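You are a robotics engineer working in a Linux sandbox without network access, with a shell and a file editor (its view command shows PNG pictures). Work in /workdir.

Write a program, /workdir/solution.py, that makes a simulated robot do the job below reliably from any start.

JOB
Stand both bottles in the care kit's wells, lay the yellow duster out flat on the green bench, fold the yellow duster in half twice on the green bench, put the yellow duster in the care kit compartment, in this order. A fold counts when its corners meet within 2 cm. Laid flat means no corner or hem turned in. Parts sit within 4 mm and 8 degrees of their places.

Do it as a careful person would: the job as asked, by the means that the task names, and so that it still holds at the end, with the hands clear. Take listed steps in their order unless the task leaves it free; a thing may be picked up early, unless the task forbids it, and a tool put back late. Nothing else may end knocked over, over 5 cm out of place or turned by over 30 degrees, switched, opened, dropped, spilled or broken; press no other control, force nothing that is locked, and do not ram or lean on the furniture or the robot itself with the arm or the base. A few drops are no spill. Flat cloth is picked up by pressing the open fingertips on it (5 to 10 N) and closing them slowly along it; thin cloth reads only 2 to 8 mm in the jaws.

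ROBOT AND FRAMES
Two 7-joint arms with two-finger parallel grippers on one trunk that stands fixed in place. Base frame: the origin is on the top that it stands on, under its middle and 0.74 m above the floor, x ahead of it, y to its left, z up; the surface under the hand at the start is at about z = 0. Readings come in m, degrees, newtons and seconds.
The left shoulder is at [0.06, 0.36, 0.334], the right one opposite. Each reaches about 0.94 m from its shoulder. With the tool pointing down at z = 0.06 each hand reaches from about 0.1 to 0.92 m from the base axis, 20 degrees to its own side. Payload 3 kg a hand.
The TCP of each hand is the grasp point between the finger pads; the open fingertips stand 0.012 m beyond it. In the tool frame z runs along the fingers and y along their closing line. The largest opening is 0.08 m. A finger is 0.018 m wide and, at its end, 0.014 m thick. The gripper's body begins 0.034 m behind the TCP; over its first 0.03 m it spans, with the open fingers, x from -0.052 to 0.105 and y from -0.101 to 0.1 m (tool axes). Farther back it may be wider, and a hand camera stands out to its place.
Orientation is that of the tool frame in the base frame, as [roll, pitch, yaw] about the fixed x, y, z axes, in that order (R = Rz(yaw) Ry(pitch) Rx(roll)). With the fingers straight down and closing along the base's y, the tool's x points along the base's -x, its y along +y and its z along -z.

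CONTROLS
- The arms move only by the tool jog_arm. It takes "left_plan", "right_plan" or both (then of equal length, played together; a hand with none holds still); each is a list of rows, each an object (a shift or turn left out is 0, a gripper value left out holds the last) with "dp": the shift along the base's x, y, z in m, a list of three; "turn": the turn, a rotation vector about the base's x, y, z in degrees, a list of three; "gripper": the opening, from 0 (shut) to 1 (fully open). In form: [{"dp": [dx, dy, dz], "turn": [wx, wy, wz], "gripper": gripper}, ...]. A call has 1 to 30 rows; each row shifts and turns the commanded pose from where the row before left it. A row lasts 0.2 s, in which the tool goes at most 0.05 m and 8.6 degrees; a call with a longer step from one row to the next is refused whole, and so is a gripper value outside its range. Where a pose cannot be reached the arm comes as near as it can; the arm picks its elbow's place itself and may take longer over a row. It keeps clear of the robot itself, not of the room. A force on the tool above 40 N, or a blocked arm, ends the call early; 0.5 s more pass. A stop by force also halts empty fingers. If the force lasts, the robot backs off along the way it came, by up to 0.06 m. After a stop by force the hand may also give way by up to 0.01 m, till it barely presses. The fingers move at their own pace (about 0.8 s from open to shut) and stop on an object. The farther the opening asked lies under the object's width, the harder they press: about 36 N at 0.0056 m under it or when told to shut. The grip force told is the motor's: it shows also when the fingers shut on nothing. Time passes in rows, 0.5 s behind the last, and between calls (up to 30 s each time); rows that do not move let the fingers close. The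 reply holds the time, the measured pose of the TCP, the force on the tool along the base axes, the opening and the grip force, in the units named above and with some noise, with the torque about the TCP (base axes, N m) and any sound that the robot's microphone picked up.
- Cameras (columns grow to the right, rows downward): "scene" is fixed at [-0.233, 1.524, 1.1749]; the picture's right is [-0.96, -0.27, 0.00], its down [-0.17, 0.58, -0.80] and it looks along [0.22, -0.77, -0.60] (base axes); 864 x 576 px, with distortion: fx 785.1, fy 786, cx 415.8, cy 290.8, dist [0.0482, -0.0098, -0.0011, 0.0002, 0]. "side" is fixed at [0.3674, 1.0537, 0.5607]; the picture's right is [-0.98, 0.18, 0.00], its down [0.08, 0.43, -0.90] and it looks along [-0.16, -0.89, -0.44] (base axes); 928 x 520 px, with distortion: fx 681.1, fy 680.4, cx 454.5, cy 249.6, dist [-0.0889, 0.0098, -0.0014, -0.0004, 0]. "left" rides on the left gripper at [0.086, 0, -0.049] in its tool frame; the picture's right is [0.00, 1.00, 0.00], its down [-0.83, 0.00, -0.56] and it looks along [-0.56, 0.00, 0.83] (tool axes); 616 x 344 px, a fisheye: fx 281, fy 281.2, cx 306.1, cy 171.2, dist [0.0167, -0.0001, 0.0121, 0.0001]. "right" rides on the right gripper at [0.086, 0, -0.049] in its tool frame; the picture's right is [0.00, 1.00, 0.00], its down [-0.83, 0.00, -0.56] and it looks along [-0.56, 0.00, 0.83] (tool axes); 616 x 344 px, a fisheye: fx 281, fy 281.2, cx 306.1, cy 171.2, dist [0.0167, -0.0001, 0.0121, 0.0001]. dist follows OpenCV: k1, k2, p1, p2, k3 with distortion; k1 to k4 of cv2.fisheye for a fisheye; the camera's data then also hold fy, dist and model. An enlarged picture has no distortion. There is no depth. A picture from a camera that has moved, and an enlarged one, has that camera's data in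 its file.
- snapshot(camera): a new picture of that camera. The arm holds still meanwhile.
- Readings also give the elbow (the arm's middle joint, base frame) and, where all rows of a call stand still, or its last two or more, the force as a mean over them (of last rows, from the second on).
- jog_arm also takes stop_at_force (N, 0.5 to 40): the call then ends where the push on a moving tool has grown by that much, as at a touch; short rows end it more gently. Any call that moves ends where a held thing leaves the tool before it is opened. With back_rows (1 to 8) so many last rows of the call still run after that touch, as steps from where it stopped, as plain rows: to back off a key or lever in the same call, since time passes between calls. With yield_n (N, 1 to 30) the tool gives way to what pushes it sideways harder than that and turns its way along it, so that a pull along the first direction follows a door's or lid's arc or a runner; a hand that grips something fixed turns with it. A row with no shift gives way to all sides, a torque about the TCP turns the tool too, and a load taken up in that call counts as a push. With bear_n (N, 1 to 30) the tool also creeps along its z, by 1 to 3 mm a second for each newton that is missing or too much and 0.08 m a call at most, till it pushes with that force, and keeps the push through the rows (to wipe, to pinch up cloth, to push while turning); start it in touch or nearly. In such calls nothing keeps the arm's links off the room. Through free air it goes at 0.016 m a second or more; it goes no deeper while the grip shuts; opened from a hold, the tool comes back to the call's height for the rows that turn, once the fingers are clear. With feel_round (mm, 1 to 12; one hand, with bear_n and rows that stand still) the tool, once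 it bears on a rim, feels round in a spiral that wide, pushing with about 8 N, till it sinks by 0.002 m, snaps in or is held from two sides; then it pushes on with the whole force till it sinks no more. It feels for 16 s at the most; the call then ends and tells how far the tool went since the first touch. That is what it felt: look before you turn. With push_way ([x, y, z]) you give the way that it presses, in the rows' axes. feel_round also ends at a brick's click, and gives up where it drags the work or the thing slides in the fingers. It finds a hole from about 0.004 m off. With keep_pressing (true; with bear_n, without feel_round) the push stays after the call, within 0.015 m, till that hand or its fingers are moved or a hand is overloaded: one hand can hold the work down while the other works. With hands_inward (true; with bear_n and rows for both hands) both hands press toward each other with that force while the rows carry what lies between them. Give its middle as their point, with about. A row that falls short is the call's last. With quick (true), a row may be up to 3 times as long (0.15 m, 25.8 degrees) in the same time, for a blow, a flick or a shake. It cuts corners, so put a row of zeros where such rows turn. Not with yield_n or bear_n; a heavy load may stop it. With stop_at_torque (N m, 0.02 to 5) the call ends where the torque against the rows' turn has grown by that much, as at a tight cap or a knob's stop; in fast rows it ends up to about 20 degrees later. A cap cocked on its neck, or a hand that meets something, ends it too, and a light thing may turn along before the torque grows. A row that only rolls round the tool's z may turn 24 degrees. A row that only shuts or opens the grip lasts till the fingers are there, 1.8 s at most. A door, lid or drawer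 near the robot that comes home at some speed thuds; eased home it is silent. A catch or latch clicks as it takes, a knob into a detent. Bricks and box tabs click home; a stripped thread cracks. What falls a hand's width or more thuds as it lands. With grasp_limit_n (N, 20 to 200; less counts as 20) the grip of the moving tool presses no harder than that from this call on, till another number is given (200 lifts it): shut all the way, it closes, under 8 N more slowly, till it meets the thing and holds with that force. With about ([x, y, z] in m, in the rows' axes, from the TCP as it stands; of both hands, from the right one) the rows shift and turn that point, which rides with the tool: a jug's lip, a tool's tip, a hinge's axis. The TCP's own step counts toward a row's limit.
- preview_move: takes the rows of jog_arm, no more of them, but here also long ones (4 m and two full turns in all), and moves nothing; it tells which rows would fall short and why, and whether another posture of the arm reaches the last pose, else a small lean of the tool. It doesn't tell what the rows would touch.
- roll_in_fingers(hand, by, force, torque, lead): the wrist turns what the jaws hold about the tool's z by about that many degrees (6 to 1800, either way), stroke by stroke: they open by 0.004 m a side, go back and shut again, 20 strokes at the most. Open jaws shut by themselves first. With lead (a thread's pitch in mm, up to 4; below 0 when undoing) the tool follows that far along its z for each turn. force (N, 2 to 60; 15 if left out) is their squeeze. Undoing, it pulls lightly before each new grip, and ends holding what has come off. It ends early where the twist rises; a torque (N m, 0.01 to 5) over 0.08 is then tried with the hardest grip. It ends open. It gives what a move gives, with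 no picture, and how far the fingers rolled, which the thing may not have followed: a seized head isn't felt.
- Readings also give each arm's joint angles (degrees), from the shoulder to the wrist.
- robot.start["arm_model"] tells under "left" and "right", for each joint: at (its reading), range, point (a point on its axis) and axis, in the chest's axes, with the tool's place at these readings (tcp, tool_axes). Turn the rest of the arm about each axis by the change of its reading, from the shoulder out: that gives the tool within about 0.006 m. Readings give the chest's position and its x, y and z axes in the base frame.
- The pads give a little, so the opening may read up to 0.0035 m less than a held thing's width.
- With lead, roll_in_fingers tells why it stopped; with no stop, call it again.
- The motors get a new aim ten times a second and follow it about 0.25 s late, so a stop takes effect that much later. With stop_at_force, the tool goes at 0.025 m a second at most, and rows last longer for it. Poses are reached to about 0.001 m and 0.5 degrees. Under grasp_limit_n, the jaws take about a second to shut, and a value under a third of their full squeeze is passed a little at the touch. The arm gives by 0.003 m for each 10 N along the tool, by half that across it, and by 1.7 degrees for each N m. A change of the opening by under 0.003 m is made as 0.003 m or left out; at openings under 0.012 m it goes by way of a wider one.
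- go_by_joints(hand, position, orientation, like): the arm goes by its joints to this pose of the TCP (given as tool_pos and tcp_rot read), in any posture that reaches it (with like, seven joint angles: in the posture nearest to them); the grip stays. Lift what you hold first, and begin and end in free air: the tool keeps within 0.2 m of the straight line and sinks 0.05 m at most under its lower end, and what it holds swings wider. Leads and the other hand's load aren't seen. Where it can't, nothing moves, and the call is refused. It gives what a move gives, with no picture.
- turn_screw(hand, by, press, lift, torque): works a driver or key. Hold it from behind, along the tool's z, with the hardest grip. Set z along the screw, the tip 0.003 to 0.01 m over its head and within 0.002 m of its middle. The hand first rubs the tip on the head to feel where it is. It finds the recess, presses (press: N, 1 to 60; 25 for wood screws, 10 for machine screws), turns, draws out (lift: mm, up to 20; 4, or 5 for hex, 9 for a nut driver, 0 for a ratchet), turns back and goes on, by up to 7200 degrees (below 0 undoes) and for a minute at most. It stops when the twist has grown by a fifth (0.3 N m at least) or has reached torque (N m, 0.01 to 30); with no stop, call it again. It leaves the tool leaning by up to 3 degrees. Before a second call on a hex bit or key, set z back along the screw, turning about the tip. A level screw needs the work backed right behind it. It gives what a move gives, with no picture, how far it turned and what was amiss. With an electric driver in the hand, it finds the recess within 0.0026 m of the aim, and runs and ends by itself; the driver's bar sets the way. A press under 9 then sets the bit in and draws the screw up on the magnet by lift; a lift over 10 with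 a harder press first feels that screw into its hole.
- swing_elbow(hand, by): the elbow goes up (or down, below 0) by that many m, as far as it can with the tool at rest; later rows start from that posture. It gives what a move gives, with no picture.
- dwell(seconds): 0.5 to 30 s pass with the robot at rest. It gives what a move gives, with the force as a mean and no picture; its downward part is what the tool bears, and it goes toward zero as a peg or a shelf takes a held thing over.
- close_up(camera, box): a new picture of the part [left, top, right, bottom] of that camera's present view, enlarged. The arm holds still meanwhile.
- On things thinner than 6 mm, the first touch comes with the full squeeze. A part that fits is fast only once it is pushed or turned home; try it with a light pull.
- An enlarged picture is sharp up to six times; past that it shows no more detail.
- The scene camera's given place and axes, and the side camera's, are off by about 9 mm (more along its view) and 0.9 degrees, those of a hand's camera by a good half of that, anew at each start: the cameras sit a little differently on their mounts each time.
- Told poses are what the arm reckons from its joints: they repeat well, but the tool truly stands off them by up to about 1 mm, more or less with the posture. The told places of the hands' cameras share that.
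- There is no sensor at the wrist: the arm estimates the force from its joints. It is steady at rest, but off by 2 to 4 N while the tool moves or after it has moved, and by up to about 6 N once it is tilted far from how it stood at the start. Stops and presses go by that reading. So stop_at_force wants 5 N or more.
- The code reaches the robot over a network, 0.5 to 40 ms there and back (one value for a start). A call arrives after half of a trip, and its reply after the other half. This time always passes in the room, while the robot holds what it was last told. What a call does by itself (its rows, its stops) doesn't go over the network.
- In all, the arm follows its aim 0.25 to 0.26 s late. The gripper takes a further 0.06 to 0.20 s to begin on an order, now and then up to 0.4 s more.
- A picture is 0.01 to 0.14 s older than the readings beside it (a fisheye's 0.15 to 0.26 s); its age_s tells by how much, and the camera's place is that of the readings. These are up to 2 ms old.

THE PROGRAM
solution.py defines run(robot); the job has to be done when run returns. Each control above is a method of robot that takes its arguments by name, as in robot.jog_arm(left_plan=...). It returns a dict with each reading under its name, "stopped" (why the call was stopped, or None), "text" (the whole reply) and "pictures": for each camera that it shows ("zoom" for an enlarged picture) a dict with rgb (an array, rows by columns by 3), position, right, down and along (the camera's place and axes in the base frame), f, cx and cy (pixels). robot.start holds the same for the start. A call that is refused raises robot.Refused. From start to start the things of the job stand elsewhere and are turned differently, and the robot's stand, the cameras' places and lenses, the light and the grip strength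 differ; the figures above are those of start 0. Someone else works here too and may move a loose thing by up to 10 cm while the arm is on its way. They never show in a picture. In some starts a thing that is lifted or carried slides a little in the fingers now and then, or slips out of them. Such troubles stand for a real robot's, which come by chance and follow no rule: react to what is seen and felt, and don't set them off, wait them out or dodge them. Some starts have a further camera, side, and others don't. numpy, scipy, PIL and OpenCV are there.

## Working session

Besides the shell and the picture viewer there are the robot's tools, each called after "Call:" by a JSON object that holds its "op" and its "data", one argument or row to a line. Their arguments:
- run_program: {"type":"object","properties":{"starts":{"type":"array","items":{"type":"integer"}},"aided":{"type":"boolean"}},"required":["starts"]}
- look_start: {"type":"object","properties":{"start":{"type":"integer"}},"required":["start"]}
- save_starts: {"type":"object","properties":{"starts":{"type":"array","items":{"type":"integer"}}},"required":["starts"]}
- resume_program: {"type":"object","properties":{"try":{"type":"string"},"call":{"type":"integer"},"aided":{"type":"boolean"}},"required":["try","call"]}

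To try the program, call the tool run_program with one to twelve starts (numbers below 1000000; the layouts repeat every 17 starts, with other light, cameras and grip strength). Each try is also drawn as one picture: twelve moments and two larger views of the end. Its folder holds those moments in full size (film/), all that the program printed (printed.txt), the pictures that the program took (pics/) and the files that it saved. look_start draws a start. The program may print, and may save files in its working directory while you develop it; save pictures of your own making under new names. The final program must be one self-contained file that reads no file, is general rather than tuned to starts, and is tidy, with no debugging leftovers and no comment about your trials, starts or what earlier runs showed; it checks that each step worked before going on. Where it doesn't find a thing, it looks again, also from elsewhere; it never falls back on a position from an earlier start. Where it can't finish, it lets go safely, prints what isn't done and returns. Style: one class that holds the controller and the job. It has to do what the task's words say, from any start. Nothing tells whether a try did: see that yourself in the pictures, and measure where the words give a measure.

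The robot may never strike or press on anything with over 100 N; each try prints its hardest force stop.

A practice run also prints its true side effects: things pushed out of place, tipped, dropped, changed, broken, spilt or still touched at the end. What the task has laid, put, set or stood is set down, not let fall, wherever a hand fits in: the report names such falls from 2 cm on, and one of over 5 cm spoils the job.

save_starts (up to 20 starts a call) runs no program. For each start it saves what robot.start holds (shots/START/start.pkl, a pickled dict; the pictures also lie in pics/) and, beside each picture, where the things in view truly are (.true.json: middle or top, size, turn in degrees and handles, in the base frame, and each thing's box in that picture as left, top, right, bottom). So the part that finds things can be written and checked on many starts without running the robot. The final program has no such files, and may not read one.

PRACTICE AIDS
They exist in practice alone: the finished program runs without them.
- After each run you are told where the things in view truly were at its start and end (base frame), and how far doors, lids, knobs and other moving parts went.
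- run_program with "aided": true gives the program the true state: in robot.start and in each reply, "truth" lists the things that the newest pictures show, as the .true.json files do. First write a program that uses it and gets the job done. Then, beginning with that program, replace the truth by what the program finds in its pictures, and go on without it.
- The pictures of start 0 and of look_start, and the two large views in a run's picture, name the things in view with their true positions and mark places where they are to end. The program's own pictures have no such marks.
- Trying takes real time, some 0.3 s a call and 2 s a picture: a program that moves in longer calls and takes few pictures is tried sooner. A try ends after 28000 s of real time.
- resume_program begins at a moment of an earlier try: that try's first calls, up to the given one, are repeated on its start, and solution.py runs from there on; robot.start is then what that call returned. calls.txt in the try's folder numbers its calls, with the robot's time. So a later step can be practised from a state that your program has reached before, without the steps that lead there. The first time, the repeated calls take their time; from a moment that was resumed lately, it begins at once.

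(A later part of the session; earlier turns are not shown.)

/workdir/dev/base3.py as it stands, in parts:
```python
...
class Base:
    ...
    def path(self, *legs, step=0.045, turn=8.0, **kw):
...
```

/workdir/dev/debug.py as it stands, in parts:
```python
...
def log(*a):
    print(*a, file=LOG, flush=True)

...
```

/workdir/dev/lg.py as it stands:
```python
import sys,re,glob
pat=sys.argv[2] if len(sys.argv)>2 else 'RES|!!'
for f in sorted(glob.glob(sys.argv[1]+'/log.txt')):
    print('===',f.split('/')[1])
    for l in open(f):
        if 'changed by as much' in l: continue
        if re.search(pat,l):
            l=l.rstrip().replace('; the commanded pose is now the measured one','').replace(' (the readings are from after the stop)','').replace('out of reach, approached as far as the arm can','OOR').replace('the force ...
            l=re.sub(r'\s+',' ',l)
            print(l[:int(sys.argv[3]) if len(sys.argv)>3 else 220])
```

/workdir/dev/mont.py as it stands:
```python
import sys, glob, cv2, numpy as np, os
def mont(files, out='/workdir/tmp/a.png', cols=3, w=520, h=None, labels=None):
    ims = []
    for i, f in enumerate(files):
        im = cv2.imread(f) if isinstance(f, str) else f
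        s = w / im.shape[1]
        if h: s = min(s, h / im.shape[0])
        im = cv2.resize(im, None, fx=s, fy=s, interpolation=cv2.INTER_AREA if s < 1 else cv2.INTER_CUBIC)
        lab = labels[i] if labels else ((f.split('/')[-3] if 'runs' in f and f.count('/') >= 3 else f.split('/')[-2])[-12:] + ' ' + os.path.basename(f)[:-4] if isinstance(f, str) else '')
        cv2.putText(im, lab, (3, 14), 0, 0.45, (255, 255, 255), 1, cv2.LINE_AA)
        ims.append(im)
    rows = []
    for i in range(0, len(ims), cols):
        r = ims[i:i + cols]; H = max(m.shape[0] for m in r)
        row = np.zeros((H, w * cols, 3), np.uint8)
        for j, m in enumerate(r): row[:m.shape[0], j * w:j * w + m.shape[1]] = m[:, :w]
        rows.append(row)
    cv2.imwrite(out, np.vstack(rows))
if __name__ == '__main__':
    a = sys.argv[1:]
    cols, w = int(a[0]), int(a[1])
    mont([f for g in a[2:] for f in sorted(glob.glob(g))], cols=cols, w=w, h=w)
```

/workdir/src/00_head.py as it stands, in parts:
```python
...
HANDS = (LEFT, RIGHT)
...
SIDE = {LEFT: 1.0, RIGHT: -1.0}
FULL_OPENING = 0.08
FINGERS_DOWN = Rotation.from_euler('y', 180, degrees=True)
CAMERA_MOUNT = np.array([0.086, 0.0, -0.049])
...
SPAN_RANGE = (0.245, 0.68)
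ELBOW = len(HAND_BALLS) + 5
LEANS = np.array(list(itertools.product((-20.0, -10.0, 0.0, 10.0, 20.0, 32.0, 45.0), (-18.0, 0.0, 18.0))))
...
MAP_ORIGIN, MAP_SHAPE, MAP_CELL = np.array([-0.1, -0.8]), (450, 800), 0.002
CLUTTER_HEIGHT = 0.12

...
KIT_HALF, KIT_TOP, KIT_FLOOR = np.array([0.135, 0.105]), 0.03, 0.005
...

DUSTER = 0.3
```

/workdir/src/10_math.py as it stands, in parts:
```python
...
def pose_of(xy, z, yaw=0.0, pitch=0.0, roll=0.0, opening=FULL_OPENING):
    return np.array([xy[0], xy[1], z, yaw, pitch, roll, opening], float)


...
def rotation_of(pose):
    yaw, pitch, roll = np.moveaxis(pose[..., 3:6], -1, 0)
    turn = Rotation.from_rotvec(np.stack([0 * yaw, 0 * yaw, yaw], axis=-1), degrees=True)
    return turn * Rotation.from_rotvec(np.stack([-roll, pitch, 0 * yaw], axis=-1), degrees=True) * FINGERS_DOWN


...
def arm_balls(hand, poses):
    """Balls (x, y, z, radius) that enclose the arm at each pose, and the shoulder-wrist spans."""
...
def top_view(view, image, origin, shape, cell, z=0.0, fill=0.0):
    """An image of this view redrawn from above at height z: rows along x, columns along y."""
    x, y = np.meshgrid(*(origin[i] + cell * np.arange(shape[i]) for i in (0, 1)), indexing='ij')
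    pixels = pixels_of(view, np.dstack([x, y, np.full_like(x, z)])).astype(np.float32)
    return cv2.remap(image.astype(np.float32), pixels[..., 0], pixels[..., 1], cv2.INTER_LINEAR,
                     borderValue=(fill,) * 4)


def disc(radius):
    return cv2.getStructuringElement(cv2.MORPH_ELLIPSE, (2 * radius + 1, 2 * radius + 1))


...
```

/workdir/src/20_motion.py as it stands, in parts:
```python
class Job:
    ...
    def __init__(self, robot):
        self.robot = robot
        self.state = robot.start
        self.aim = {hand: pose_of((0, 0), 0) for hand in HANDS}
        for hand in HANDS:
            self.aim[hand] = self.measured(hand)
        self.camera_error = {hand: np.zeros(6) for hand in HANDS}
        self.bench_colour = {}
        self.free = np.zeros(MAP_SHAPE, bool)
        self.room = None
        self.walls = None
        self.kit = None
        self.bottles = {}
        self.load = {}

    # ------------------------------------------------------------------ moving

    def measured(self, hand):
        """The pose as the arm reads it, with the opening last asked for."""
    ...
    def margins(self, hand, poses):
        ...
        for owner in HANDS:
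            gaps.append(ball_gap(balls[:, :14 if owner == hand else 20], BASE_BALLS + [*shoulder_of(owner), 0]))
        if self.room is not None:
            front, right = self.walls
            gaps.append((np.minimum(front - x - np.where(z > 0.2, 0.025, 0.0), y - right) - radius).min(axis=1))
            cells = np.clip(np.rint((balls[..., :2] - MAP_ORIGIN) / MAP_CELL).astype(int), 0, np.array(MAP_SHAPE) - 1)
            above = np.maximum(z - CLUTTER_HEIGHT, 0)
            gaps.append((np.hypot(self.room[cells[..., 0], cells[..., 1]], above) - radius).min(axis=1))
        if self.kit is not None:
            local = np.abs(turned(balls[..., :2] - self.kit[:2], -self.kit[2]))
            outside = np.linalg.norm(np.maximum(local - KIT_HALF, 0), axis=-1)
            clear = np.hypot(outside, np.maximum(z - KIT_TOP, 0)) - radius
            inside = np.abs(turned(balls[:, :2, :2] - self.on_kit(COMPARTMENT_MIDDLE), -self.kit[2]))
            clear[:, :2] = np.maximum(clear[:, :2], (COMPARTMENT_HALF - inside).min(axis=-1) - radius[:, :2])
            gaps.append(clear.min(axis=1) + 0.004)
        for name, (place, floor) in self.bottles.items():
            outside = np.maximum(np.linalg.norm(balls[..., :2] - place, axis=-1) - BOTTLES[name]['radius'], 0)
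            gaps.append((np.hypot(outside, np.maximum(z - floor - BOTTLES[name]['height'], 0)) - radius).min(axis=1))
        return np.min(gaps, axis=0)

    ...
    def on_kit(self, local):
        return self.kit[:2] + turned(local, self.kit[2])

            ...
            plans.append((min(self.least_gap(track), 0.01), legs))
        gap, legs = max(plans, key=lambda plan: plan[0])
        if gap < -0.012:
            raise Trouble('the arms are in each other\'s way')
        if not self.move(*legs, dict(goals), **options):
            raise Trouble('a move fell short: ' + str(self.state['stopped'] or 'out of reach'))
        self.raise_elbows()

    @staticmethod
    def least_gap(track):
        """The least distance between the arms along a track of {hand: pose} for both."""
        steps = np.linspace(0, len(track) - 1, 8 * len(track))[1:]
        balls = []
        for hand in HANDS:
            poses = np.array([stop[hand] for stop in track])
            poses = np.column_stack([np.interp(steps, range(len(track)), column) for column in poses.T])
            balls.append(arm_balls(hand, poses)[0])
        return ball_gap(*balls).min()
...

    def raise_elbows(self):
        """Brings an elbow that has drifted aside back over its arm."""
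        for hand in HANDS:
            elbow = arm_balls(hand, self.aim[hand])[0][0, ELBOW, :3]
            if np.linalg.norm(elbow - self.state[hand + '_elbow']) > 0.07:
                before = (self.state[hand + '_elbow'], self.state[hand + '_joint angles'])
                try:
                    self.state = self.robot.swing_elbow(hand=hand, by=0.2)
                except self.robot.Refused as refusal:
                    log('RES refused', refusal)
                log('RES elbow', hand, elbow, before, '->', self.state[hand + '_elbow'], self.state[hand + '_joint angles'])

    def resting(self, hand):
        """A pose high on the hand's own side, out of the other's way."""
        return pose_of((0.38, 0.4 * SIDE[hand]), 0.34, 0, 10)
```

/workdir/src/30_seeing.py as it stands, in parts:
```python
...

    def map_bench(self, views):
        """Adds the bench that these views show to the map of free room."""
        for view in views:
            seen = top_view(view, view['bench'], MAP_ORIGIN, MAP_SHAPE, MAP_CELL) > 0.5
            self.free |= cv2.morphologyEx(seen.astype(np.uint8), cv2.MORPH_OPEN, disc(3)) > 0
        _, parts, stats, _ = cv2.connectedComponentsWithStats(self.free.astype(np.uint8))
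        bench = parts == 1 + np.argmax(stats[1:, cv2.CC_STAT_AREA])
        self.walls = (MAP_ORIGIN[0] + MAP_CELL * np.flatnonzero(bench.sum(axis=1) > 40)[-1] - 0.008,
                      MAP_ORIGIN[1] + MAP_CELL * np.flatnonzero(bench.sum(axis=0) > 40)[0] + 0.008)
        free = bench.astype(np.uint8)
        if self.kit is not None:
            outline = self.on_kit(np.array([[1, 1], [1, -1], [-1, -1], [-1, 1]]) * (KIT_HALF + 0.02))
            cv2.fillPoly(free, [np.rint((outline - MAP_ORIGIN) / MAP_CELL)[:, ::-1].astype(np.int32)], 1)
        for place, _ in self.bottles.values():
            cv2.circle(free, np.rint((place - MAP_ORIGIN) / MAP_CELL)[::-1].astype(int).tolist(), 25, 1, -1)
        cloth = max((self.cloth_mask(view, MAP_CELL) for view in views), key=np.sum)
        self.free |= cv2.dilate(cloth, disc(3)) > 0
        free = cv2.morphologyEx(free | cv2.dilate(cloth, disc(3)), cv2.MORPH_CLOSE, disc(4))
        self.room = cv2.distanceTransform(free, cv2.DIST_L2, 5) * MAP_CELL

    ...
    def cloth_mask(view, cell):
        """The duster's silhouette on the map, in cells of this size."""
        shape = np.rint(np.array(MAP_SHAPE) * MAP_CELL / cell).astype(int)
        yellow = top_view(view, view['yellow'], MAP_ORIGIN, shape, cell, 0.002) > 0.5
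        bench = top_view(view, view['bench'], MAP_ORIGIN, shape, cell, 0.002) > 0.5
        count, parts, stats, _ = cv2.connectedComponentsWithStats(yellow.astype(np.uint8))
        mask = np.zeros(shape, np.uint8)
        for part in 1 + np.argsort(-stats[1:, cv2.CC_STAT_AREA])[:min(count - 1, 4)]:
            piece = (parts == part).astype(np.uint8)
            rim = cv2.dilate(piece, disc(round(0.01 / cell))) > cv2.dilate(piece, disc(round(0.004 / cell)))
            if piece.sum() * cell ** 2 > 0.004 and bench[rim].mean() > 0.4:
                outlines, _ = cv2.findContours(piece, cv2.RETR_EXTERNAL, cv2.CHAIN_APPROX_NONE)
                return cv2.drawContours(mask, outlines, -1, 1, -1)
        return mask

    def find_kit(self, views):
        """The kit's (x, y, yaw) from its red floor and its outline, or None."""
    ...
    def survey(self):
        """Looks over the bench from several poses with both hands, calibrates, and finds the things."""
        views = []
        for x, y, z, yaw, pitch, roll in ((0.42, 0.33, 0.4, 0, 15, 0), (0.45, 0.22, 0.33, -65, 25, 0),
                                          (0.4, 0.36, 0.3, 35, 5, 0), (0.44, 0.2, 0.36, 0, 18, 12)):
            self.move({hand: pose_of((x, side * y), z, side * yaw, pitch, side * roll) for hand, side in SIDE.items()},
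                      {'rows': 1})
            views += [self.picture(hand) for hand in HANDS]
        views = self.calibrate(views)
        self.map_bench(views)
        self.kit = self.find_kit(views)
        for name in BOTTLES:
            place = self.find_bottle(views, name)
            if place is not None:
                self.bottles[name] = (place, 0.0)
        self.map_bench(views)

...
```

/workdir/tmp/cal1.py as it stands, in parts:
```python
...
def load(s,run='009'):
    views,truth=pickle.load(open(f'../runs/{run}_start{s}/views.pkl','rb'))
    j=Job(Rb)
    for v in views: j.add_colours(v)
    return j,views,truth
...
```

View /workdir/tmp/a.png

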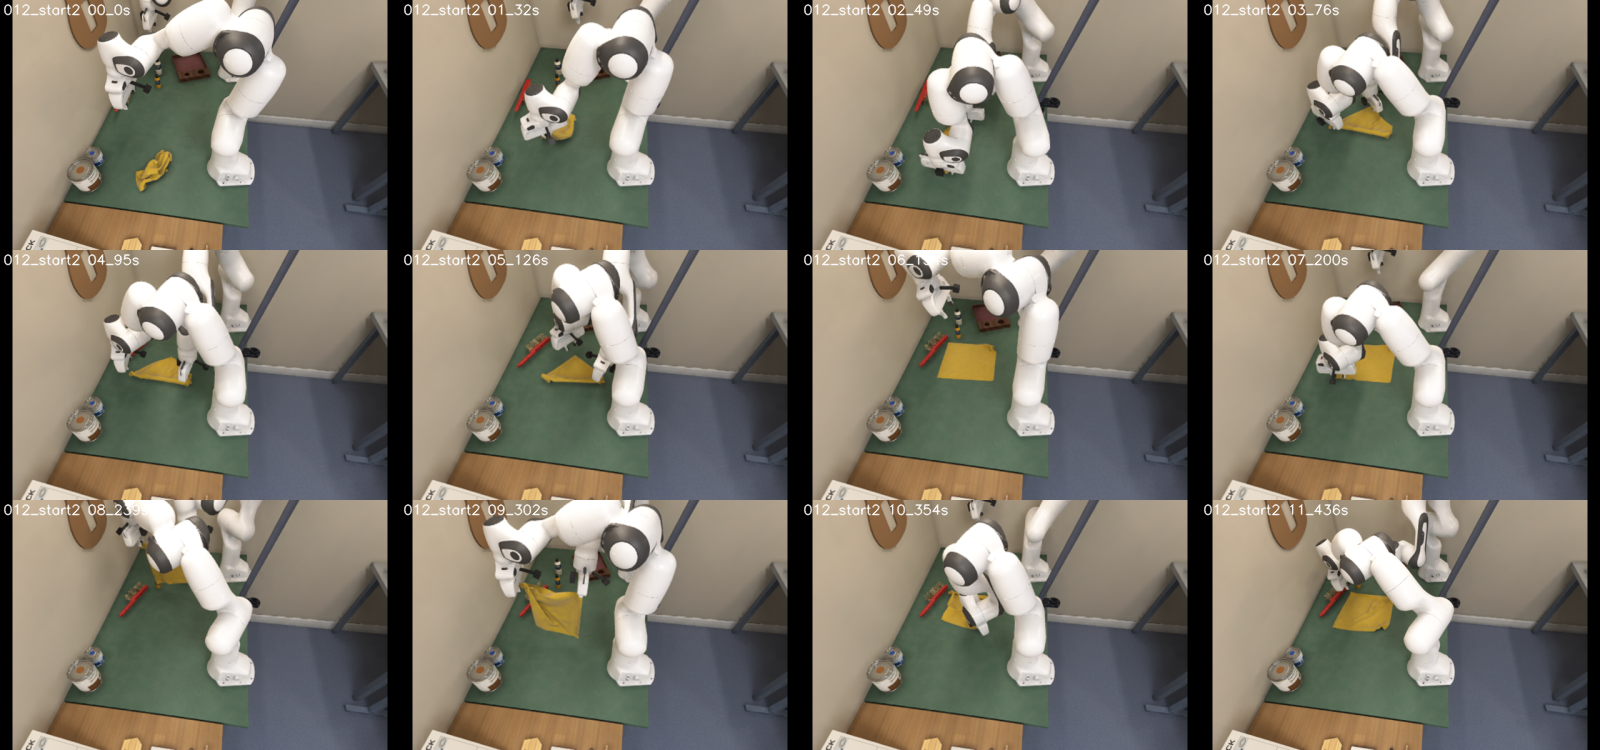

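```bash
cd /workdir; cat > tmp/rm.py <<'E'
import pickle,json,glob,cv2,numpy as np,sys
sys.path.insert(0,'/workdir/dev'); from mont import mont
ims=[]
for s in (2,4,6,12):
    d=pickle.load(open(f'runs/012_start{s}/n01.pkl','rb'))
    r=d['room'].astype(np.float32); im=cv2.cvtColor(np.where(r>0,120+np.clip(r*1000,0,130),0).astype(np.uint8),cv2.COLOR_GRAY2BGR)
    T=json.load(open(glob.glob(f'shots/{s}/pics/*scene*.true.json')[0]))
    T=T if isinstance(T,list) else T.get('things',T)
    for t in T:
        if 'size' in t and 'yaw' in t and ('centre' in t):
            c=np.array(t['centre'][:2]); a=np.radians(t['yaw']); R=np.array([[np.cos(a),np.sin(a)],[-np.sin(a),np.cos(a)]])
            P=c+(np.array([[1,1],[1,-1],[-1,-1],[-1,1]])*np.array(t['size'][:2])/2)@R
            cv2.polylines(im,[np.rint((P-[-0.1,-0.8])/0.002)[:,::-1].astype(np.int32)],True,(0,0,255),1)
    print(s,d['walls']); ims.append(im)
mont(ims,cols=2,w=800)
E
python3 tmp/rm.py; python3 dev/lg.py 'runs/012_start2' 'RES|jog_arm|!!' 230 | sed -n 16,62p
```

```text
2 (np.float64(0.728), np.float64(-0.5800000000000001))
4 (np.float64(0.73), np.float64(-0.68))
6 (np.float64(0.73), np.float64(-0.678))
12 (np.float64(0.732), np.float64(-0.5800000000000001))
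 #21 jog_arm rt=82 t=24.2 | l2 [0.4108, 0.5098, 0.0134] F=[-1.2, 1.4, 4.4] o=0.0028 g=42.7
 #22 jog_arm rt=88 t=25.2 | l2 [0.4108, 0.5095, 0.0355] F=[0.2, 0.4, 0.2] o=0.0028 g=42.9
RES pinch {'left': (0.0028, 42.9, ([ 0.411, 0.51 , -55.535, 10. , 0.05 ]))}
 #23 jog_arm rt=131 t=31.8 | l30 [0.4198, 0.3111, 0.1385] F=[1.6, 0.4, 0.0] o=0.0028 g=42.9
 #24 jog_arm rt=140 t=33.1 | l4 [0.4202, 0.4297, 0.0245] F=[0.3, 0.7, -0.4] o=0.0028 g=43.1
 #25 jog_arm rt=148 t=35.0 | l4 [0.4201, 0.4303, 0.1002] F=[-1.9, -0.6, 0.1] o=0.0398 g=0.0
 #26 jog_arm rt=151 t=37.8 | l11 [0.4598, 0.2002, 0.3787] F=[2.0, 1.1, 1.6] o=0.0798 g=0.0 | r11 [0.3804, -0.4004, 0.3398] F=[1.6, -1.3, -0.9] o=0.08 g=0.1
RES note 2 tips 1.6 0.435 0.41 call 27 rt 156
 #28 jog_arm rt=163 t=43.0 | l16 [0.4192, 0.4283, 0.0998] F=[1.8, 2.5, 0.2] o=0.0497 g=0.1 | r16 [0.3818, 0.116, 0.1] F=[-1.3, 0.3, 0.6] o=0.0499 g=0.0
 #29 jog_arm rt=166 t=44.0 | l2 [0.4203, 0.4286, 0.0273] F=[-0.5, 1.6, -0.2] o=0.0497 g=0.0 | r2 [0.3819, 0.1165, 0.0281] F=[0.4, -0.9, -0.3] o=0.0499 g=0.1
 #30 jog_arm rt=175 t=45.6 | r5 [0.3826, 0.1169, 0.016] F=[1.7, 0.9, 1.5] o=0.0499 g=0.1
 #31 jog_arm rt=183 t=47.2 | l5 [0.4189, 0.4287, 0.0123] F=[-0.1, 1.2, 3.0] o=0.0497 g=0.1
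 #32 jog_arm rt=187 t=47.9 | l1 [0.419, 0.4287, 0.0123] F=[-1.3, 1.0, 7.6] o=0.0497 g=0.1 | r1 [0.3818, 0.1169, 0.0157] F=[2.7, -0.1, 6.4] o=0.0499 g=0.1
 #33 jog_arm rt=193 t=48.8 | l2 [0.4186, 0.4287, 0.0124] F=[1.3, 1.3, 0.3] o=0.0471 g=0.1 | r2 [0.3818, 0.1172, 0.0161] F=[2.2, 0.2, 3.8] o=0.0207 g=1.2
 !! row 1 (left hand): F> 40 N [] q=[-13.6, 20.4, 0.6, 158.4, -9.2, 1.1, 81.0] [38.7, 38.0, 15.6, 118.5, -22.0, 26.1, -18.7]
 #34 jog_arm rt=201 t=49.7 | l2 [0.4203, 0.428, 0.0123] F=[1.4, 0.8, 0.3] o=0.0092 g=3.1 | r2 [0.3821, 0.1174, 0.0173] F=[2.6, -0.4, 2.0] o=0.0057 g=17.8
 !! row 2 (left hand): F> 40 N [] q=[-13.6, 20.5, 0.7, 158.1, -9.0, 1.4, 81.0] [38.6, 37.9, 15.7, 118.6, -22.0, 25.9, -18.7]
 #35 jog_arm rt=207 t=50.6 | l2 [0.4202, 0.4279, 0.0123] F=[0.9, -0.8, 3.2] o=0.0032 g=14.6 | r2 [0.3824, 0.1175, 0.0171] F=[0.8, -0.1, 3.2] o=0.0041 g=42.7
 #36 jog_arm rt=212 t=51.6 | l2 [0.4197, 0.4283, 0.0347] F=[0.5, 1.9, 0.6] o=0.0032 g=14.8 | r2 [0.382, 0.1169, 0.034] F=[1.0, 0.5, -2.5] o=0.0041 g=43.2
RES pinch {'right': (0.0041, 43.2, ([ 0.382, 0.117, 89.762, 0. , 0.05 ])), 'left': (0.0032, 14.8, ([ 0.42 , 0.428, 85.179, 0. , 0.05 ]))}
 #37 jog_arm rt=239 t=56.3 | l17 [0.5366, -0.0947, 0.2851] F=[1.2, 1.0, -0.1] o=0.0032 g=14.7 | r17 [0.2234, -0.0949, 0.2842] F=[1.1, 1.2, -0.7] o=0.0039 g=43.2
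RES elbow right [-0.014 -0.455 0.638] ([-0.0781, -0.4011, 0.627], [30.0, -39.0, 23.6, 158.1, 23.2, 68.2, 30.5]) -> [-0.0599, -0.417, 0.6321] [36.4, -37.6, 17.6, 158.4, 19.3, 66.7, 34.0]
 #39 jog_arm rt=274 t=61.1 | l17 [0.5746, -0.0951, 0.2846] F=[-3.2, 2.2, -0.7] o=0.0032 g=14.9 | r17 [0.1834, -0.095, 0.2843] F=[6.1, 0.4, -1.0] o=0.0039 g=43.3
RES stretch 0.313 0.387
 #40 jog_arm rt=297 t=64.1 | l12 [0.5741, 0.166, 0.0197] F=[-3.2, 0.8, 0.8] o=0.0032 g=14.3 | r12 [0.1876, 0.165, 0.0208] F=[4.8, -1.4, 2.2] o=0.0039 g=42.6
 #41 jog_arm rt=306 t=66.6 | l4 [0.5749, 0.1655, 0.0801] F=[0.8, 0.2, 0.3] o=0.0301 g=0.0 | r4 [0.186, 0.1651, 0.0799] F=[1.8, -0.1, -0.1] o=0.0299 g=0.0
 #42 jog_arm rt=310 t=70.6 | l17 [0.421, 0.0344, 0.3786] F=[0.4, -0.8, 0.6] o=0.0798 g=0.1 | r17 [0.3794, -0.4005, 0.3407] F=[1.1, -1.0, -1.9] o=0.0796 g=0.0
RES note 3 hem 1.9 0.495 0.46 call 43 rt 314
 #44 jog_arm rt=317 t=74.8 | l14 [0.5748, 0.1765, 0.1001] F=[0.7, 1.7, -0.3] o=0.0497 g=0.1 | r14 [0.374, 0.0145, 0.1008] F=[-0.6, 1.5, -0.3] o=0.0396 g=0.0
 #45 jog_arm rt=319 t=75.9 | l2 [0.575, 0.1763, 0.0277] F=[0.7, 0.4, 2.1] o=0.0497 g=0.1 | r2 [0.3751, 0.0142, 0.0277] F=[2.2, -0.9, 0.6] o=0.0396 g=0.0
 #46 jog_arm rt=325 t=77.7 | r5 [0.3751, 0.0155, 0.0154] F=[0.6, -1.1, 1.7] o=0.0396 g=0.1
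 #47 jog_arm rt=330 t=79.3 | l5 [0.5751, 0.1765, 0.0124] F=[2.0, 1.2, 1.4] o=0.0497 g=0.1
 #48 jog_arm rt=332 t=80.0 | l1 [0.5756, 0.1763, 0.0123] F=[2.5, 1.7, 3.6] o=0.0497 g=0.1 | r1 [0.375, 0.0152, 0.015] F=[-0.9, -1.3, 7.4] o=0.0396 g=0.1
 #49 jog_arm rt=336 t=80.9 | l2 [0.5738, 0.1768, 0.0123] F=[-0.1, 1.2, 0.1] o=0.0041 g=0.0 | r2 [0.3756, 0.0162, 0.0154] F=[0.0, -1.5, 2.5] o=0.0023 g=42.9
 !! row 1 (left hand): F> 40 N [] q=[2.9, 35.4, 14.3, 124.6, -22.0, 22.3, 96.1] [35.0, 29.5, 11.7, 135.6, -20.9, 16.4, 22.7]
 #50 jog_arm rt=341 t=82.1 | l2 [0.5745, 0.1767, 0.0122] F=[0.2, 1.2, 1.9] o=0.0 g=15.9 | r2 [0.3752, 0.0163, 0.0154] F=[0.8, -1.6, 2.0] o=0.0023 g=43.1
 !! row 2 (left hand): the held thing left the tool [] q=[2.9, 35.5, 14.3, 124.4, -21.9, 22.4, 96.0] [35.1, 29.5, 11.6, 135.7, -20.9, 16.4, 22.8]
 #51 jog_arm rt=344 t=83.0 | l2 [0.5736, 0.1766, 0.0122] F=[1.2, 0.1, 0.5] o=0.0 g=16.4 | r2 [0.3753, 0.0152, 0.0152] F=[2.1, -0.3, 2.0] o=0.0023 g=43.5
 #52 jog_arm rt=348 t=84.0 | l2 [0.5735, 0.1769, 0.035] F=[0.2, 1.0, 0.8] o=0.0 g=16.4 | r2 [0.3748, 0.0148, 0.0354] F=[0.8, -0.4, -0.5] o=0.0023 g=43.3
RES pinch {'right': (0.0023, 43.3, ([ 0.375, 0.016, 42.434, 0. , 0.04 ])), 'left': (0.0, 16.4, ([ 0.574, 0.177, 61.009, 0. , 0.05 ]))}
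 #53 jog_arm rt=352 t=85.7 | l4 [0.5733, 0.1763, 0.0999] F=[1.4, 0.6, 1.7] o=0.04 g=0.1 | r4 [0.3741, 0.0149, 0.0992] F=[2.1, -1.3, -1.3] o=0.0403 g=0.1
 #54 jog_arm rt=356 t=89.4 | l15 [0.4398, 0.0654, 0.3786] F=[1.1, -1.4, 0.6] o=0.08 g=0.1 | r15 [0.3796, -0.4005, 0.3396] F=[1.2, 0.7, -0.1] o=0.08 g=0.0
RES note 4 tips 0.5 0.478 0.44 call 55 rt 359
 #56 jog_arm rt=363 t=94.6 | l16 [0.5725, 0.1575, 0.1008] F=[0.1, 3.1, -0.6] o=0.0499 g=0.0 | r16 [0.2496, 0.174, 0.0989] F=[0.9, 1.3, -2.1] o=0.0499 g=0.1
RES elbow right [ 0.128 -0.169 0.591] ([0.2051, -0.196, 0.5761], [36.6, 29.1, 33.0, 122.7, -27.1, 35.2, 97.6]) -> [0.184, -0.1882, 0.582] [44.7, 26.9, 25.0, 123.2, -19.9, 33.5, 92.8]
 #58 jog_arm rt=366 t=96.5 | l2 [0.572, 0.1572, 0.0272] F=[-0.4, 1.1, 0.5] o=0.0499 g=0.1 | r2 [0.2492, 0.1742, 0.027] F=[1.7, -0.2, -1.4] o=0.0499 g=0.1
 #59 jog_arm rt=369 t=98.1 | l5 [0.5725, 0.1573, 0.0123] F=[1.3, 1.3, 2.3] o=0.0501 g=0.5
```

View /workdir/tmp/a.png

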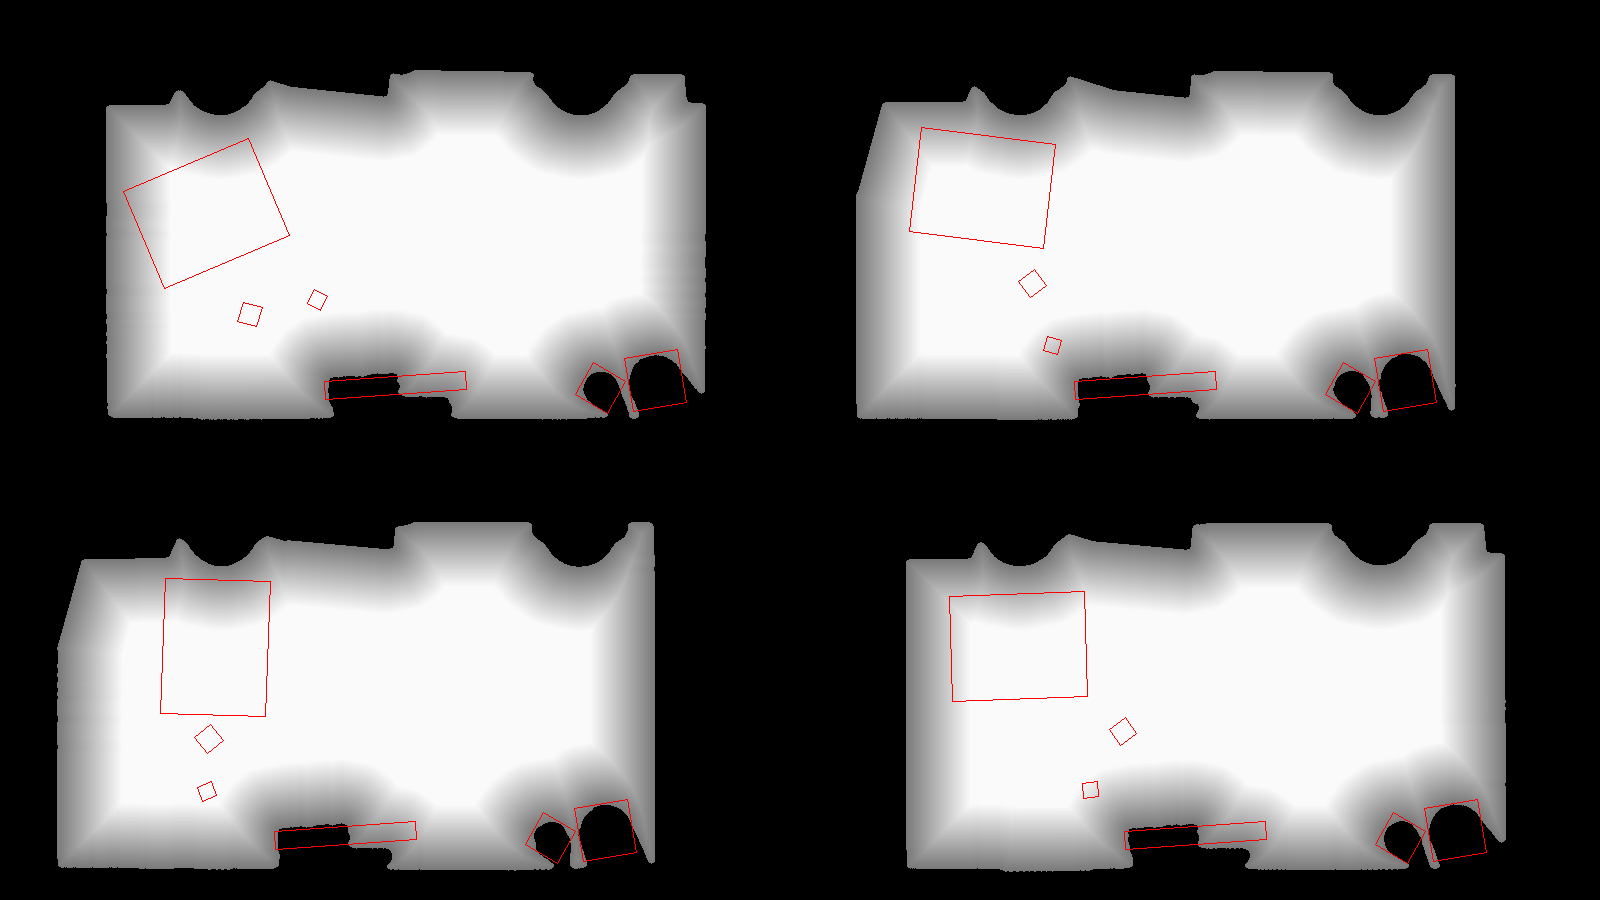

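```bash
cd /workdir; grep -H "RES note" runs/012_start*/log.txt | awk '$7>=0.92' | sed 's/runs\///; s/\/log.txt:RES note//' | head -30; grep -h "^touch" runs/012_start*/log.txt | grep -o "0\.[0-9]*" | sort -n | awk '{printf "%s ", $1} END{print ""}' | cut -c1-1500; grep -h "truth" runs/012_start*/log.txt | awk '{for(i=1;i<=NF;i++){if($i=="open")o=$(i+1); if($i=="top")t=$(i+1)}; print o,t}' | sort -n | awk '$1>0.44&&$1<0.5 || $1>0.92' | tr '\n' ';'
```

```text
012_start0 13 trial 0.9 1.009 0.92 call 143 rt 778
012_start0 14 corners 0.6 1.014 0.93 call 153 rt 800
012_start0 15 trial 0.0 0.995 0.92 call 166 rt 871
012_start5 21 trial 0.0 1.036 0.94 call 241 rt 1256
012_start5 22 trial 0.5 1.041 0.95 call 250 rt 1285
012_start5 23 end 0 1.041 0.95 call 259 rt 1315
012_start6 13 trial 0.0 1.004 0.92 call 149 rt 1094
012_start6 14 trial 0.2 1.017 0.93 call 158 rt 1130
012_start6 15 trial 0.5 1.012 0.94 call 167 rt 1159
012_start6 16 trial 0.0 1.081 1.0 call 179 rt 1194
012_start6 17 trial 1.0 1.078 1.0 call 188 rt 1222
012_start6 18 trial 0.2 1.027 0.94 call 200 rt 1264
012_start6 19 trial 0.2 1.034 0.95 call 211 rt 1305
012_start6 20 end 0 1.034 0.93 call 218 rt 1329
0.0003 0.0003 0.0003 0.0003 0.0004 0.0004 0.0004 0.0004 0.0005 0.0007 0.0007 0.001 0.001 0.001 0.001 0.001 0.001 0.001 0.001 0.001 0.001 0.001 0.001 0.001 0.001 0.001 0.001 0.001 0.001 0.001 0.001 0.001 0.001 0.001 0.001 0.001 0.001 0.001 0.001 0.001 0.001 0.001 0.001 0.001 0.001 0.001 0.001 0.001 0.001 0.001 0.001 0.001 0.001 0.001 0.001 0.001 0.001 0.001 0.001 0.001 0.001 0.001 0.001 0.001 0.001 0.001 0.001 0.001 0.001 0.001 0.001 0.001 0.001 0.001 0.001 0.0012 0.0013 0.0014 0.0014 0.0014 0.0016 0.0017 0.0018 0.0018 0.0018 0.0018 0.0018 0.0019 0.0019 0.0019 0.0019 0.002 0.002 0.002 0.002 0.002 0.002 0.002 0.002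 0.002 0.0021 0.0021 0.0021 0.0021 0.0021 0.0021 0.0021 0.0022 0.0022 0.0022 0.0022 0.0022 0.0023 0.0023 0.0023 0.0023 0.0023 0.0024 0.0024 0.0024 0.0024 0.0024 0.0024 0.0025 0.0025 0.0025 0.0025 0.0025 0.0025 0.0025 0.0025 0.0025 0.0026 0.0026 0.0026 0.0026 0.0026 0.0026 0.0026 0.0026 0.0027 0.0027 0.0027 0.0027 0.0028 0.0028 0.0028 0.0029 0.0029 0.0029 0.0029 0.0029 0.003 0.003 0.003 0.0031 0.0031 0.0031 0.0032 0.0032 0.0032 0.0032 0.0032 0.0032 0.0032 0.0033 0.0033 0.0033 0.0033 0.0033 0.0034 0.0034 0.0034 0.0035 0.0035 0.0035 0.0036 0.0037 0.0037 0.0038 0.004 0.004 0.0041 0.0044 0.0045 0.0047 0.0047 0.0047 0.005 0.0052 0.0053 0.0189 0.0323 0.0399 
0.45 0.018;0.45 0.021;0.45 0.022;0.45 0.026;0.45 0.029;0.45 0.031;0.45 0.032;0.45 0.032;0.45 0.032;0.45 0.033;0.45 0.033;0.45 0.033;0.45 0.046;0.45 0.047;0.46 0.017;0.46 0.027;0.46 0.029;0.46 0.032;0.46 0.032;0.46 0.032;0.46 0.032;0.46 0.032;0.46 0.033;0.46 0.045;0.46 0.045;0.47 0.027;0.47 0.027;0.47 0.027;0.47 0.03;0.47 0.03;0.47 0.03;0.47 0.033;0.47 0.034;0.47 0.034;0.47 0.037;0.47 0.038;0.48 0.027;0.48 0.027;0.48 0.028;0.48 0.034;0.48 0.034;0.48 0.037;0.49 0.026;0.49 0.027;0.93 0.016;0.93 0.016;0.93 0.016;0.93 0.017;0.93 0.024;0.94 0.016;0.94 0.017;0.94 0.019;0.95 0.015;0.95 0.017;0.95 0.019;0.95 0.019;0.99 0.013;1.0 0.008;1.0 0.012;1.0 0.013;
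```

```bash
cd /workdir; grep -h "truth" runs/012_start6/log.txt | tail -9 | cut -c1-200; for s in 0 1 2 3 4 5 7 9 11 12 14; do echo -n "$s: "; grep -h "truth" runs/012_start$s/log.txt | sed 's/.*sides//' | tr -d '[]' | tr ' ' '\n' | sort -n | tail -5 | tr '\n' ' '; echo; done; python3 dev/mont.py 3 480 runs/012_start6/n1[5-8].jpg runs/012_start5/n22.jpg runs/012_start0/n14.jpg; python3 -c "
import pickle;print(pickle.load(open('runs/012_start6/n16.pkl','rb'))['truth'])"
```

```text
   truth [[0.543, -0.09, 0.001], [0.548, 0.218, 0.001], [0.244, 0.217, 0.001], [0.249, -0.077, 0.0]] open 1.0 top 0.012 sides [0.308 0.304 0.294 0.294]
   truth [[0.535, -0.099, 0.001], [0.54, 0.211, 0.001], [0.236, 0.212, 0.001], [0.231, -0.091, 0.001]] open 1.0 top 0.013 sides [0.31  0.304 0.303 0.304]
   truth [[0.543, -0.091, 0.001], [0.542, 0.2, 0.001], [0.242, 0.219, 0.001], [0.234, -0.094, 0.001]] open 0.99 top 0.013 sides [0.291 0.301 0.313 0.309]
   truth [[0.543, -0.091, 0.001], [0.543, 0.215, 0.001], [0.242, 0.218, 0.001], [0.234, -0.094, 0.001]] open 1.0 top 0.008 sides [0.306 0.301 0.312 0.309]
   truth [[0.529, -0.082, 0.001], [0.535, 0.224, 0.001], [0.256, 0.206, 0.001], [0.223, -0.075, 0.001]] open 0.95 top 0.015 sides [0.306 0.28  0.283 0.306]
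   truth [[0.529, -0.083, 0.001], [0.535, 0.224, 0.001], [0.281, 0.218, 0.001], [0.22, -0.068, 0.001]] open 0.94 top 0.016 sides [0.307 0.254 0.292 0.309]
   truth [[0.53, -0.082, 0.001], [0.51, 0.2, 0.001], [0.278, 0.221, 0.001], [0.22, -0.068, 0.001]] open 0.93 top 0.024 sides [0.283 0.233 0.295 0.31 ]
   truth [[0.53, -0.081, 0.001], [0.52, 0.215, 0.001], [0.278, 0.221, 0.001], [0.22, -0.068, 0.001]] open 0.95 top 0.017 sides [0.296 0.242 0.295 0.31 ]
   truth [[0.506, -0.052, 0.001], [0.521, 0.215, 0.001], [0.277, 0.221, 0.001], [0.225, -0.07, 0.001]] open 0.92 top 0.017 sides [0.267 0.244 0.296 0.282]
0: 0.311 0.311 0.314 0.314 0.316 
1: 0.286 0.288 0.288 0.288 0.29 
2: 0.295 0.307 0.309 0.309 0.314 
3: 0.294 0.296 0.302 0.302 0.304 
4: 0.313 0.314 0.315 0.315 0.315 
5: 0.313 0.313 0.314 0.315 0.315 
7: 0.294 0.295 0.298 0.305 0.309 
9: 0.291 0.292 0.293 0.296 0.297 
11: 0.289 0.289 0.289 0.291 0.291 
12: 0.312 0.312 0.313 0.313 0.313 
14: 0.287 0.29 0.29 0.291 0.293 
{'name': 'yellow duster', 'centre': [0.384, 0.054, 0.001], 'corners': [[0.236, 0.212, 0.001], [0.231, -0.091, 0.001], [0.535, -0.099, 0.001], [0.54, 0.211, 0.001]], 'top_z': 0.013, 'own_corners': [[0.535, -0.099, 0.001], [0.54, 0.211, 0.001], [0.236, 0.212, 0.001], [0.231, -0.091, 0.001]], 'lies_open': 1.0}
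```

View /workdir/tmp/a.png

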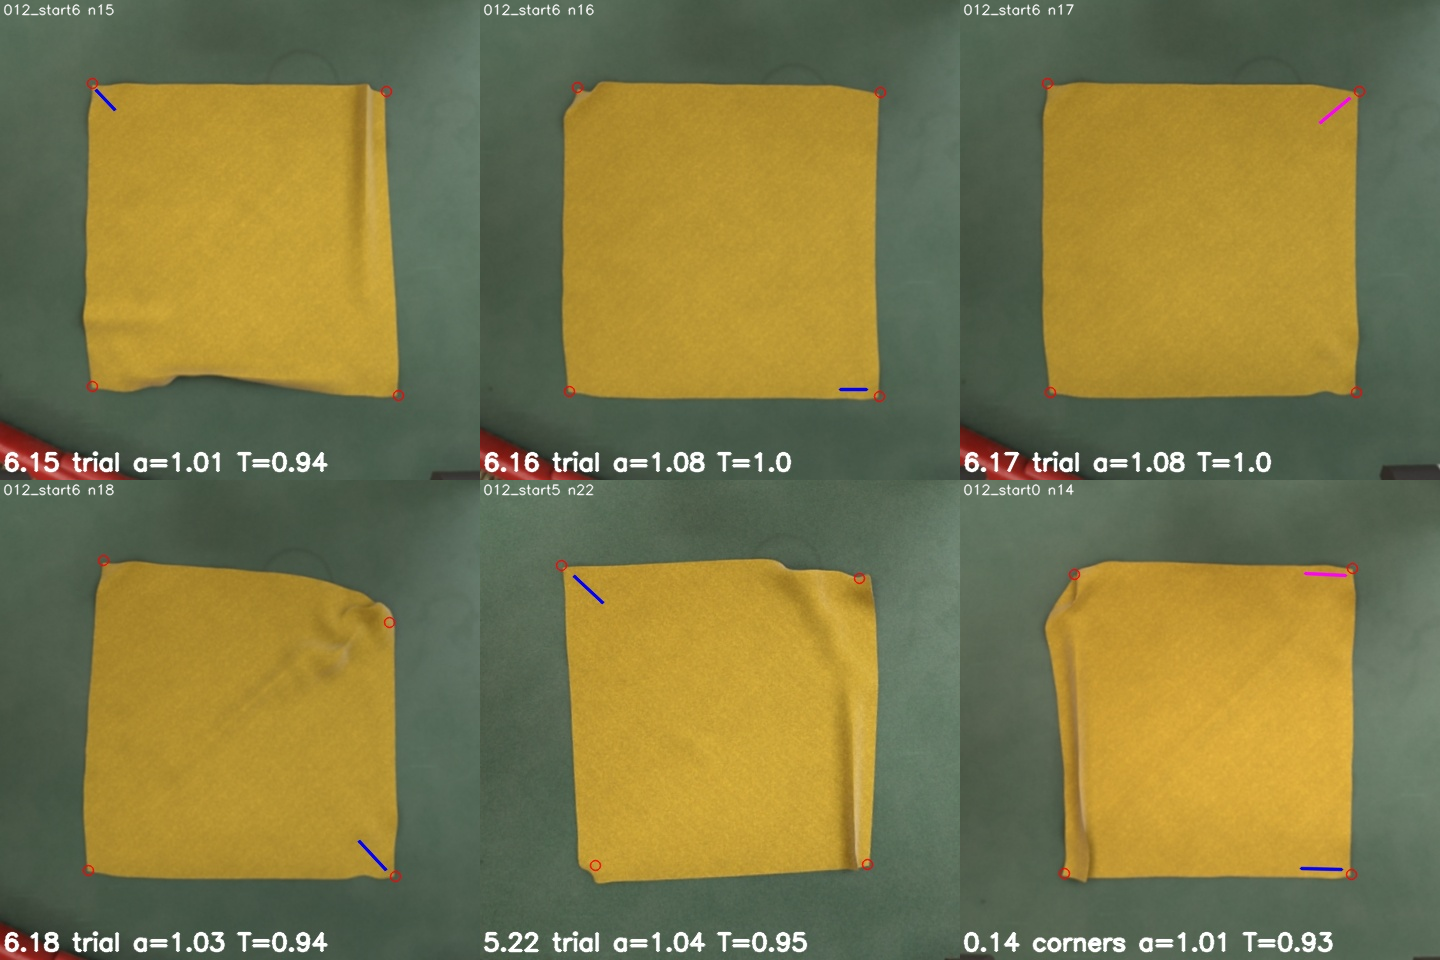

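```bash
cd /workdir; cp -r src src_v1; cat dev/fake.py; python3 - <<'E'
import re
p='src/20_motion.py'; s=open(p).read()
s=s.replace("""        self.free = np.zeros(MAP_SHAPE, bool)
""","""        self.free = np.zeros(MAP_SHAPE, bool)
        self.overhang = np.zeros(MAP_SHAPE, bool)
""")
s=s.replace("""        self.load = {}
""","""        self.load = {}
        self.duster_place = np.array([0.36, 0.28])
        self.chance = np.random.default_rng(0)
""")
i=s.index('    def raise_elbows')
s=s[:i]+'''    def raise_elbows(self):
        """Brings an elbow that has drifted aside back over its arm, and unwinds a resting arm's shoulder."""
        for hand in HANDS:
            pose, joints = self.aim[hand], self.state[hand + '_joint angles']
            drift = np.linalg.norm(arm_balls(hand, pose)[0][0, ELBOW, :3] - self.state[hand + '_elbow'])
            before = (self.state[hand + '_elbow'], joints)
            try:
                if np.allclose(pose, self.resting(hand)) and (abs(joints[2]) > 60 or drift > 0.07):
                    self.state = self.robot.go_by_joints(
                        hand=hand, position=pose[:3].tolist(), like=list(RESTING_JOINTS),
                        orientation=rotation_of(pose).as_euler('xyz', degrees=True).tolist())
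                    log('RES unwind', hand, before, '->', self.state[hand + '_elbow'], self.state[hand + '_joint angles'], self.state['stopped'], self.measured(hand) - pose)
                    self.aim[hand] = self.measured(hand)
                elif drift > 0.07:
                    self.state = self.robot.swing_elbow(hand=hand, by=0.2)
                    log('elbow', hand, before, '->', self.state[hand + '_elbow'], self.state[hand + '_joint angles'])
            except self.robot.Refused as refusal:
                log('RES refused', refusal, before)
                continue

    @staticmethod
    def resting(hand):
        """A pose high on the hand's own side, out of the other's way."""
        return pose_of((0.5, 0.37 * SIDE[hand]), 0.3, 0, 10)
'''
open(p,'w').write(s)
p='src/00_head.py'; s=open(p).read()
s=s.replace("ELBOW = len","RESTING_JOINTS = (0.0, -6.0, 0.0, 132.0, 0.0, 64.0, 0.0)\nELBOW = len")
s=s.replace("CLUTTER_HEIGHT = 0.12","CLUTTER_HEIGHT, HANDLE_HEIGHT = 0.12, 0.063")
s=s.replace("DUSTER = 0.3\n","DUSTER = 0.3\nPINCH, PINCH_INSET, FINGER_HALF = 0.044, 0.008, 0.009\n")
open(p,'w').write(s)
p='src/30_seeing.py'; s=open(p).read()
s=s.replace("""        free = bench.astype(np.uint8)
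""","""        free = (bench & ~self.overhang).astype(np.uint8)
""")
s=s.replace("""    @staticmethod
    def cloth_mask(view, cell):""","""    def map_overhangs(self, views):
        \"\"\"Marks the brush's red handle, which juts out over bench that is seen to be free.\"\"\"
        votes = sum(top_view(view, view['red'] > 0.66, MAP_ORIGIN, MAP_SHAPE, MAP_CELL, HANDLE_HEIGHT) for view in views)
        votes[:round((self.walls[0] - 0.13 - MAP_ORIGIN[0]) / MAP_CELL)] = 0
        self.overhang = cv2.dilate((votes > 2.5).astype(np.uint8), disc(2)) > 0

    def cloth_mask(self, view, cell):""")
s=s.replace("""        count, parts, stats, _ = cv2.connectedComponentsWithStats(yellow.astype(np.uint8))
""","""        if self.kit is not None:
            bench = cv2.fillPoly(bench.astype(np.uint8), [self.kit_outline(cell)], 1)
        count, parts, stats, _ = cv2.connectedComponentsWithStats(yellow.astype(np.uint8))
""")
s=s.replace("""            outline = self.on_kit(np.array([[1, 1], [1, -1], [-1, -1], [-1, 1]]) * (KIT_HALF + 0.02))
            cv2.fillPoly(free, [np.rint((outline - MAP_ORIGIN) / MAP_CELL)[:, ::-1].astype(np.int32)], 1)
""","""            cv2.fillPoly(free, [self.kit_outline(MAP_CELL)], 1)
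""")
s=s.replace("""    def map_bench(self, views):""","""    def kit_outline(self, cell):
        \"\"\"The kit and a margin around it, as a polygon on the map in cells of this size.\"\"\"
        outline = self.on_kit(SQUARE * (KIT_HALF + 0.02))
        return np.rint((outline - MAP_ORIGIN) / cell)[:, ::-1].astype(np.int32)

    def map_bench(self, views):""")
s=s.replace("""        self.kit = self.find_kit(views)
""","""        self.map_overhangs(views)
        self.kit = self.find_kit(views)
""")
open(p,'w').write(s)
p='src/00_head.py'; s=open(p).read()
s=s.replace("FULL_OPENING = 0.08\n","SQUARE = np.array([[1, 1], [-1, 1], [-1, -1], [1, -1]])\nFULL_OPENING = 0.08\n")
open(p,'w').write(s)
E
python3 - <<'E'
import sys; sys.path.insert(0,'/workdir/tmp')
print(open('/workdir/tmp/elb.py').read()[:1500])
E
```

```text
"""a kinematic stand-in for the robot: replays a picture, to catch slips of the pen offline"""
import sys,os,pickle,numpy as np
from scipy.spatial.transform import Rotation
class Fake:
    Refused=Exception
    def __init__(s,start):
        s.start=start; s.s={k:v for k,v in start.items() if k!='pictures'}; s.rows=0
    def jog_arm(s,**kw):
        st=dict(s.s); st['stopped']=None; st['text']=''
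        for h in ('left','right'):
            if h+'_plan' in kw:
                assert 1<=len(kw[h+'_plan'])<=30
                p=np.array(st[h+'_tool_pos']); r=Rotation.from_euler('xyz',st[h+'_tcp_rot'],degrees=True)
                for row in kw[h+'_plan']:
                    assert np.linalg.norm(row['dp'])<=0.05 and np.linalg.norm(row['turn'])<=8.6,row
                    p=p+row['dp']; r=Rotation.from_rotvec(row['turn'],degrees=True)*r
                    st[h+'_opening']=max(row['gripper']*0.08,0.002)
                st[h+'_tool_pos']=p.round(4).tolist(); st[h+'_tcp_rot']=r.as_euler('xyz',degrees=True).tolist(); n=len(kw[h+'_plan'])
        st['clock']+=0.2*n+0.5; s.s=st
        return st
import pickle,re,glob,numpy as np
from scipy.spatial.transform import Rotation as R
np.set_printoptions(precision=2,suppress=True,linewidth=200)
M=pickle.load(open('shots/0/start.pkl','rb'))['arm_model']
def fk(h,q):
    m=M[h]; P=np.array(m['point']+[m['tcp']]); A=np.array(m['axis']); T=np.array(m['tool_axes'])
    for i in range(7):
        r=R.from_rotvec(A[i]*(q[i]-m['at'][i]),degrees=True)
        P[i+1:]=P[i]+r.apply(P[i+1:]-P[i]); 
        if i<6: A[i+1:]=r.apply(A[i+1:])
        T=r.apply(T)
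    return P+[0,0,0.334],T
if __name__=='__main__':
  for f in sorted(glob.glob('runs/011_*/log.txt')):
    out={'left':[],'right':[]}
    for l in open(f):
        m=re.search(r'q=(\[.*?\]) (\[.*?\])',l)
        if m:
            for h,q in zip(('left','right'),m.groups()):
                P,T=fk(h,eval(q)); s,e,w=P[0],P[3],P[4]
                line=(w-s)/np.linalg.norm(w-s); up=np.array([0,0,1])-line*line[2]; up/=np.linalg.norm(up); side=np.cross(up,line)
                sw=int(np.degrees(np.arctan2((e-s)@side,(e-s)@up)))*(1 if h=='left' else -1)
                if not out[h] or abs(out[h][-1][0]-sw)>3: out[h].append((sw,P[7]))
    print(f.split('/')[1])
    for h in out: print('  ',h,' '.join(f"{s}" + (f"@({p[0]:.2f},{p[1]:.2f},{p[2]:.2f})" if abs(s)>25 else '') for s,p in out[h]))
```

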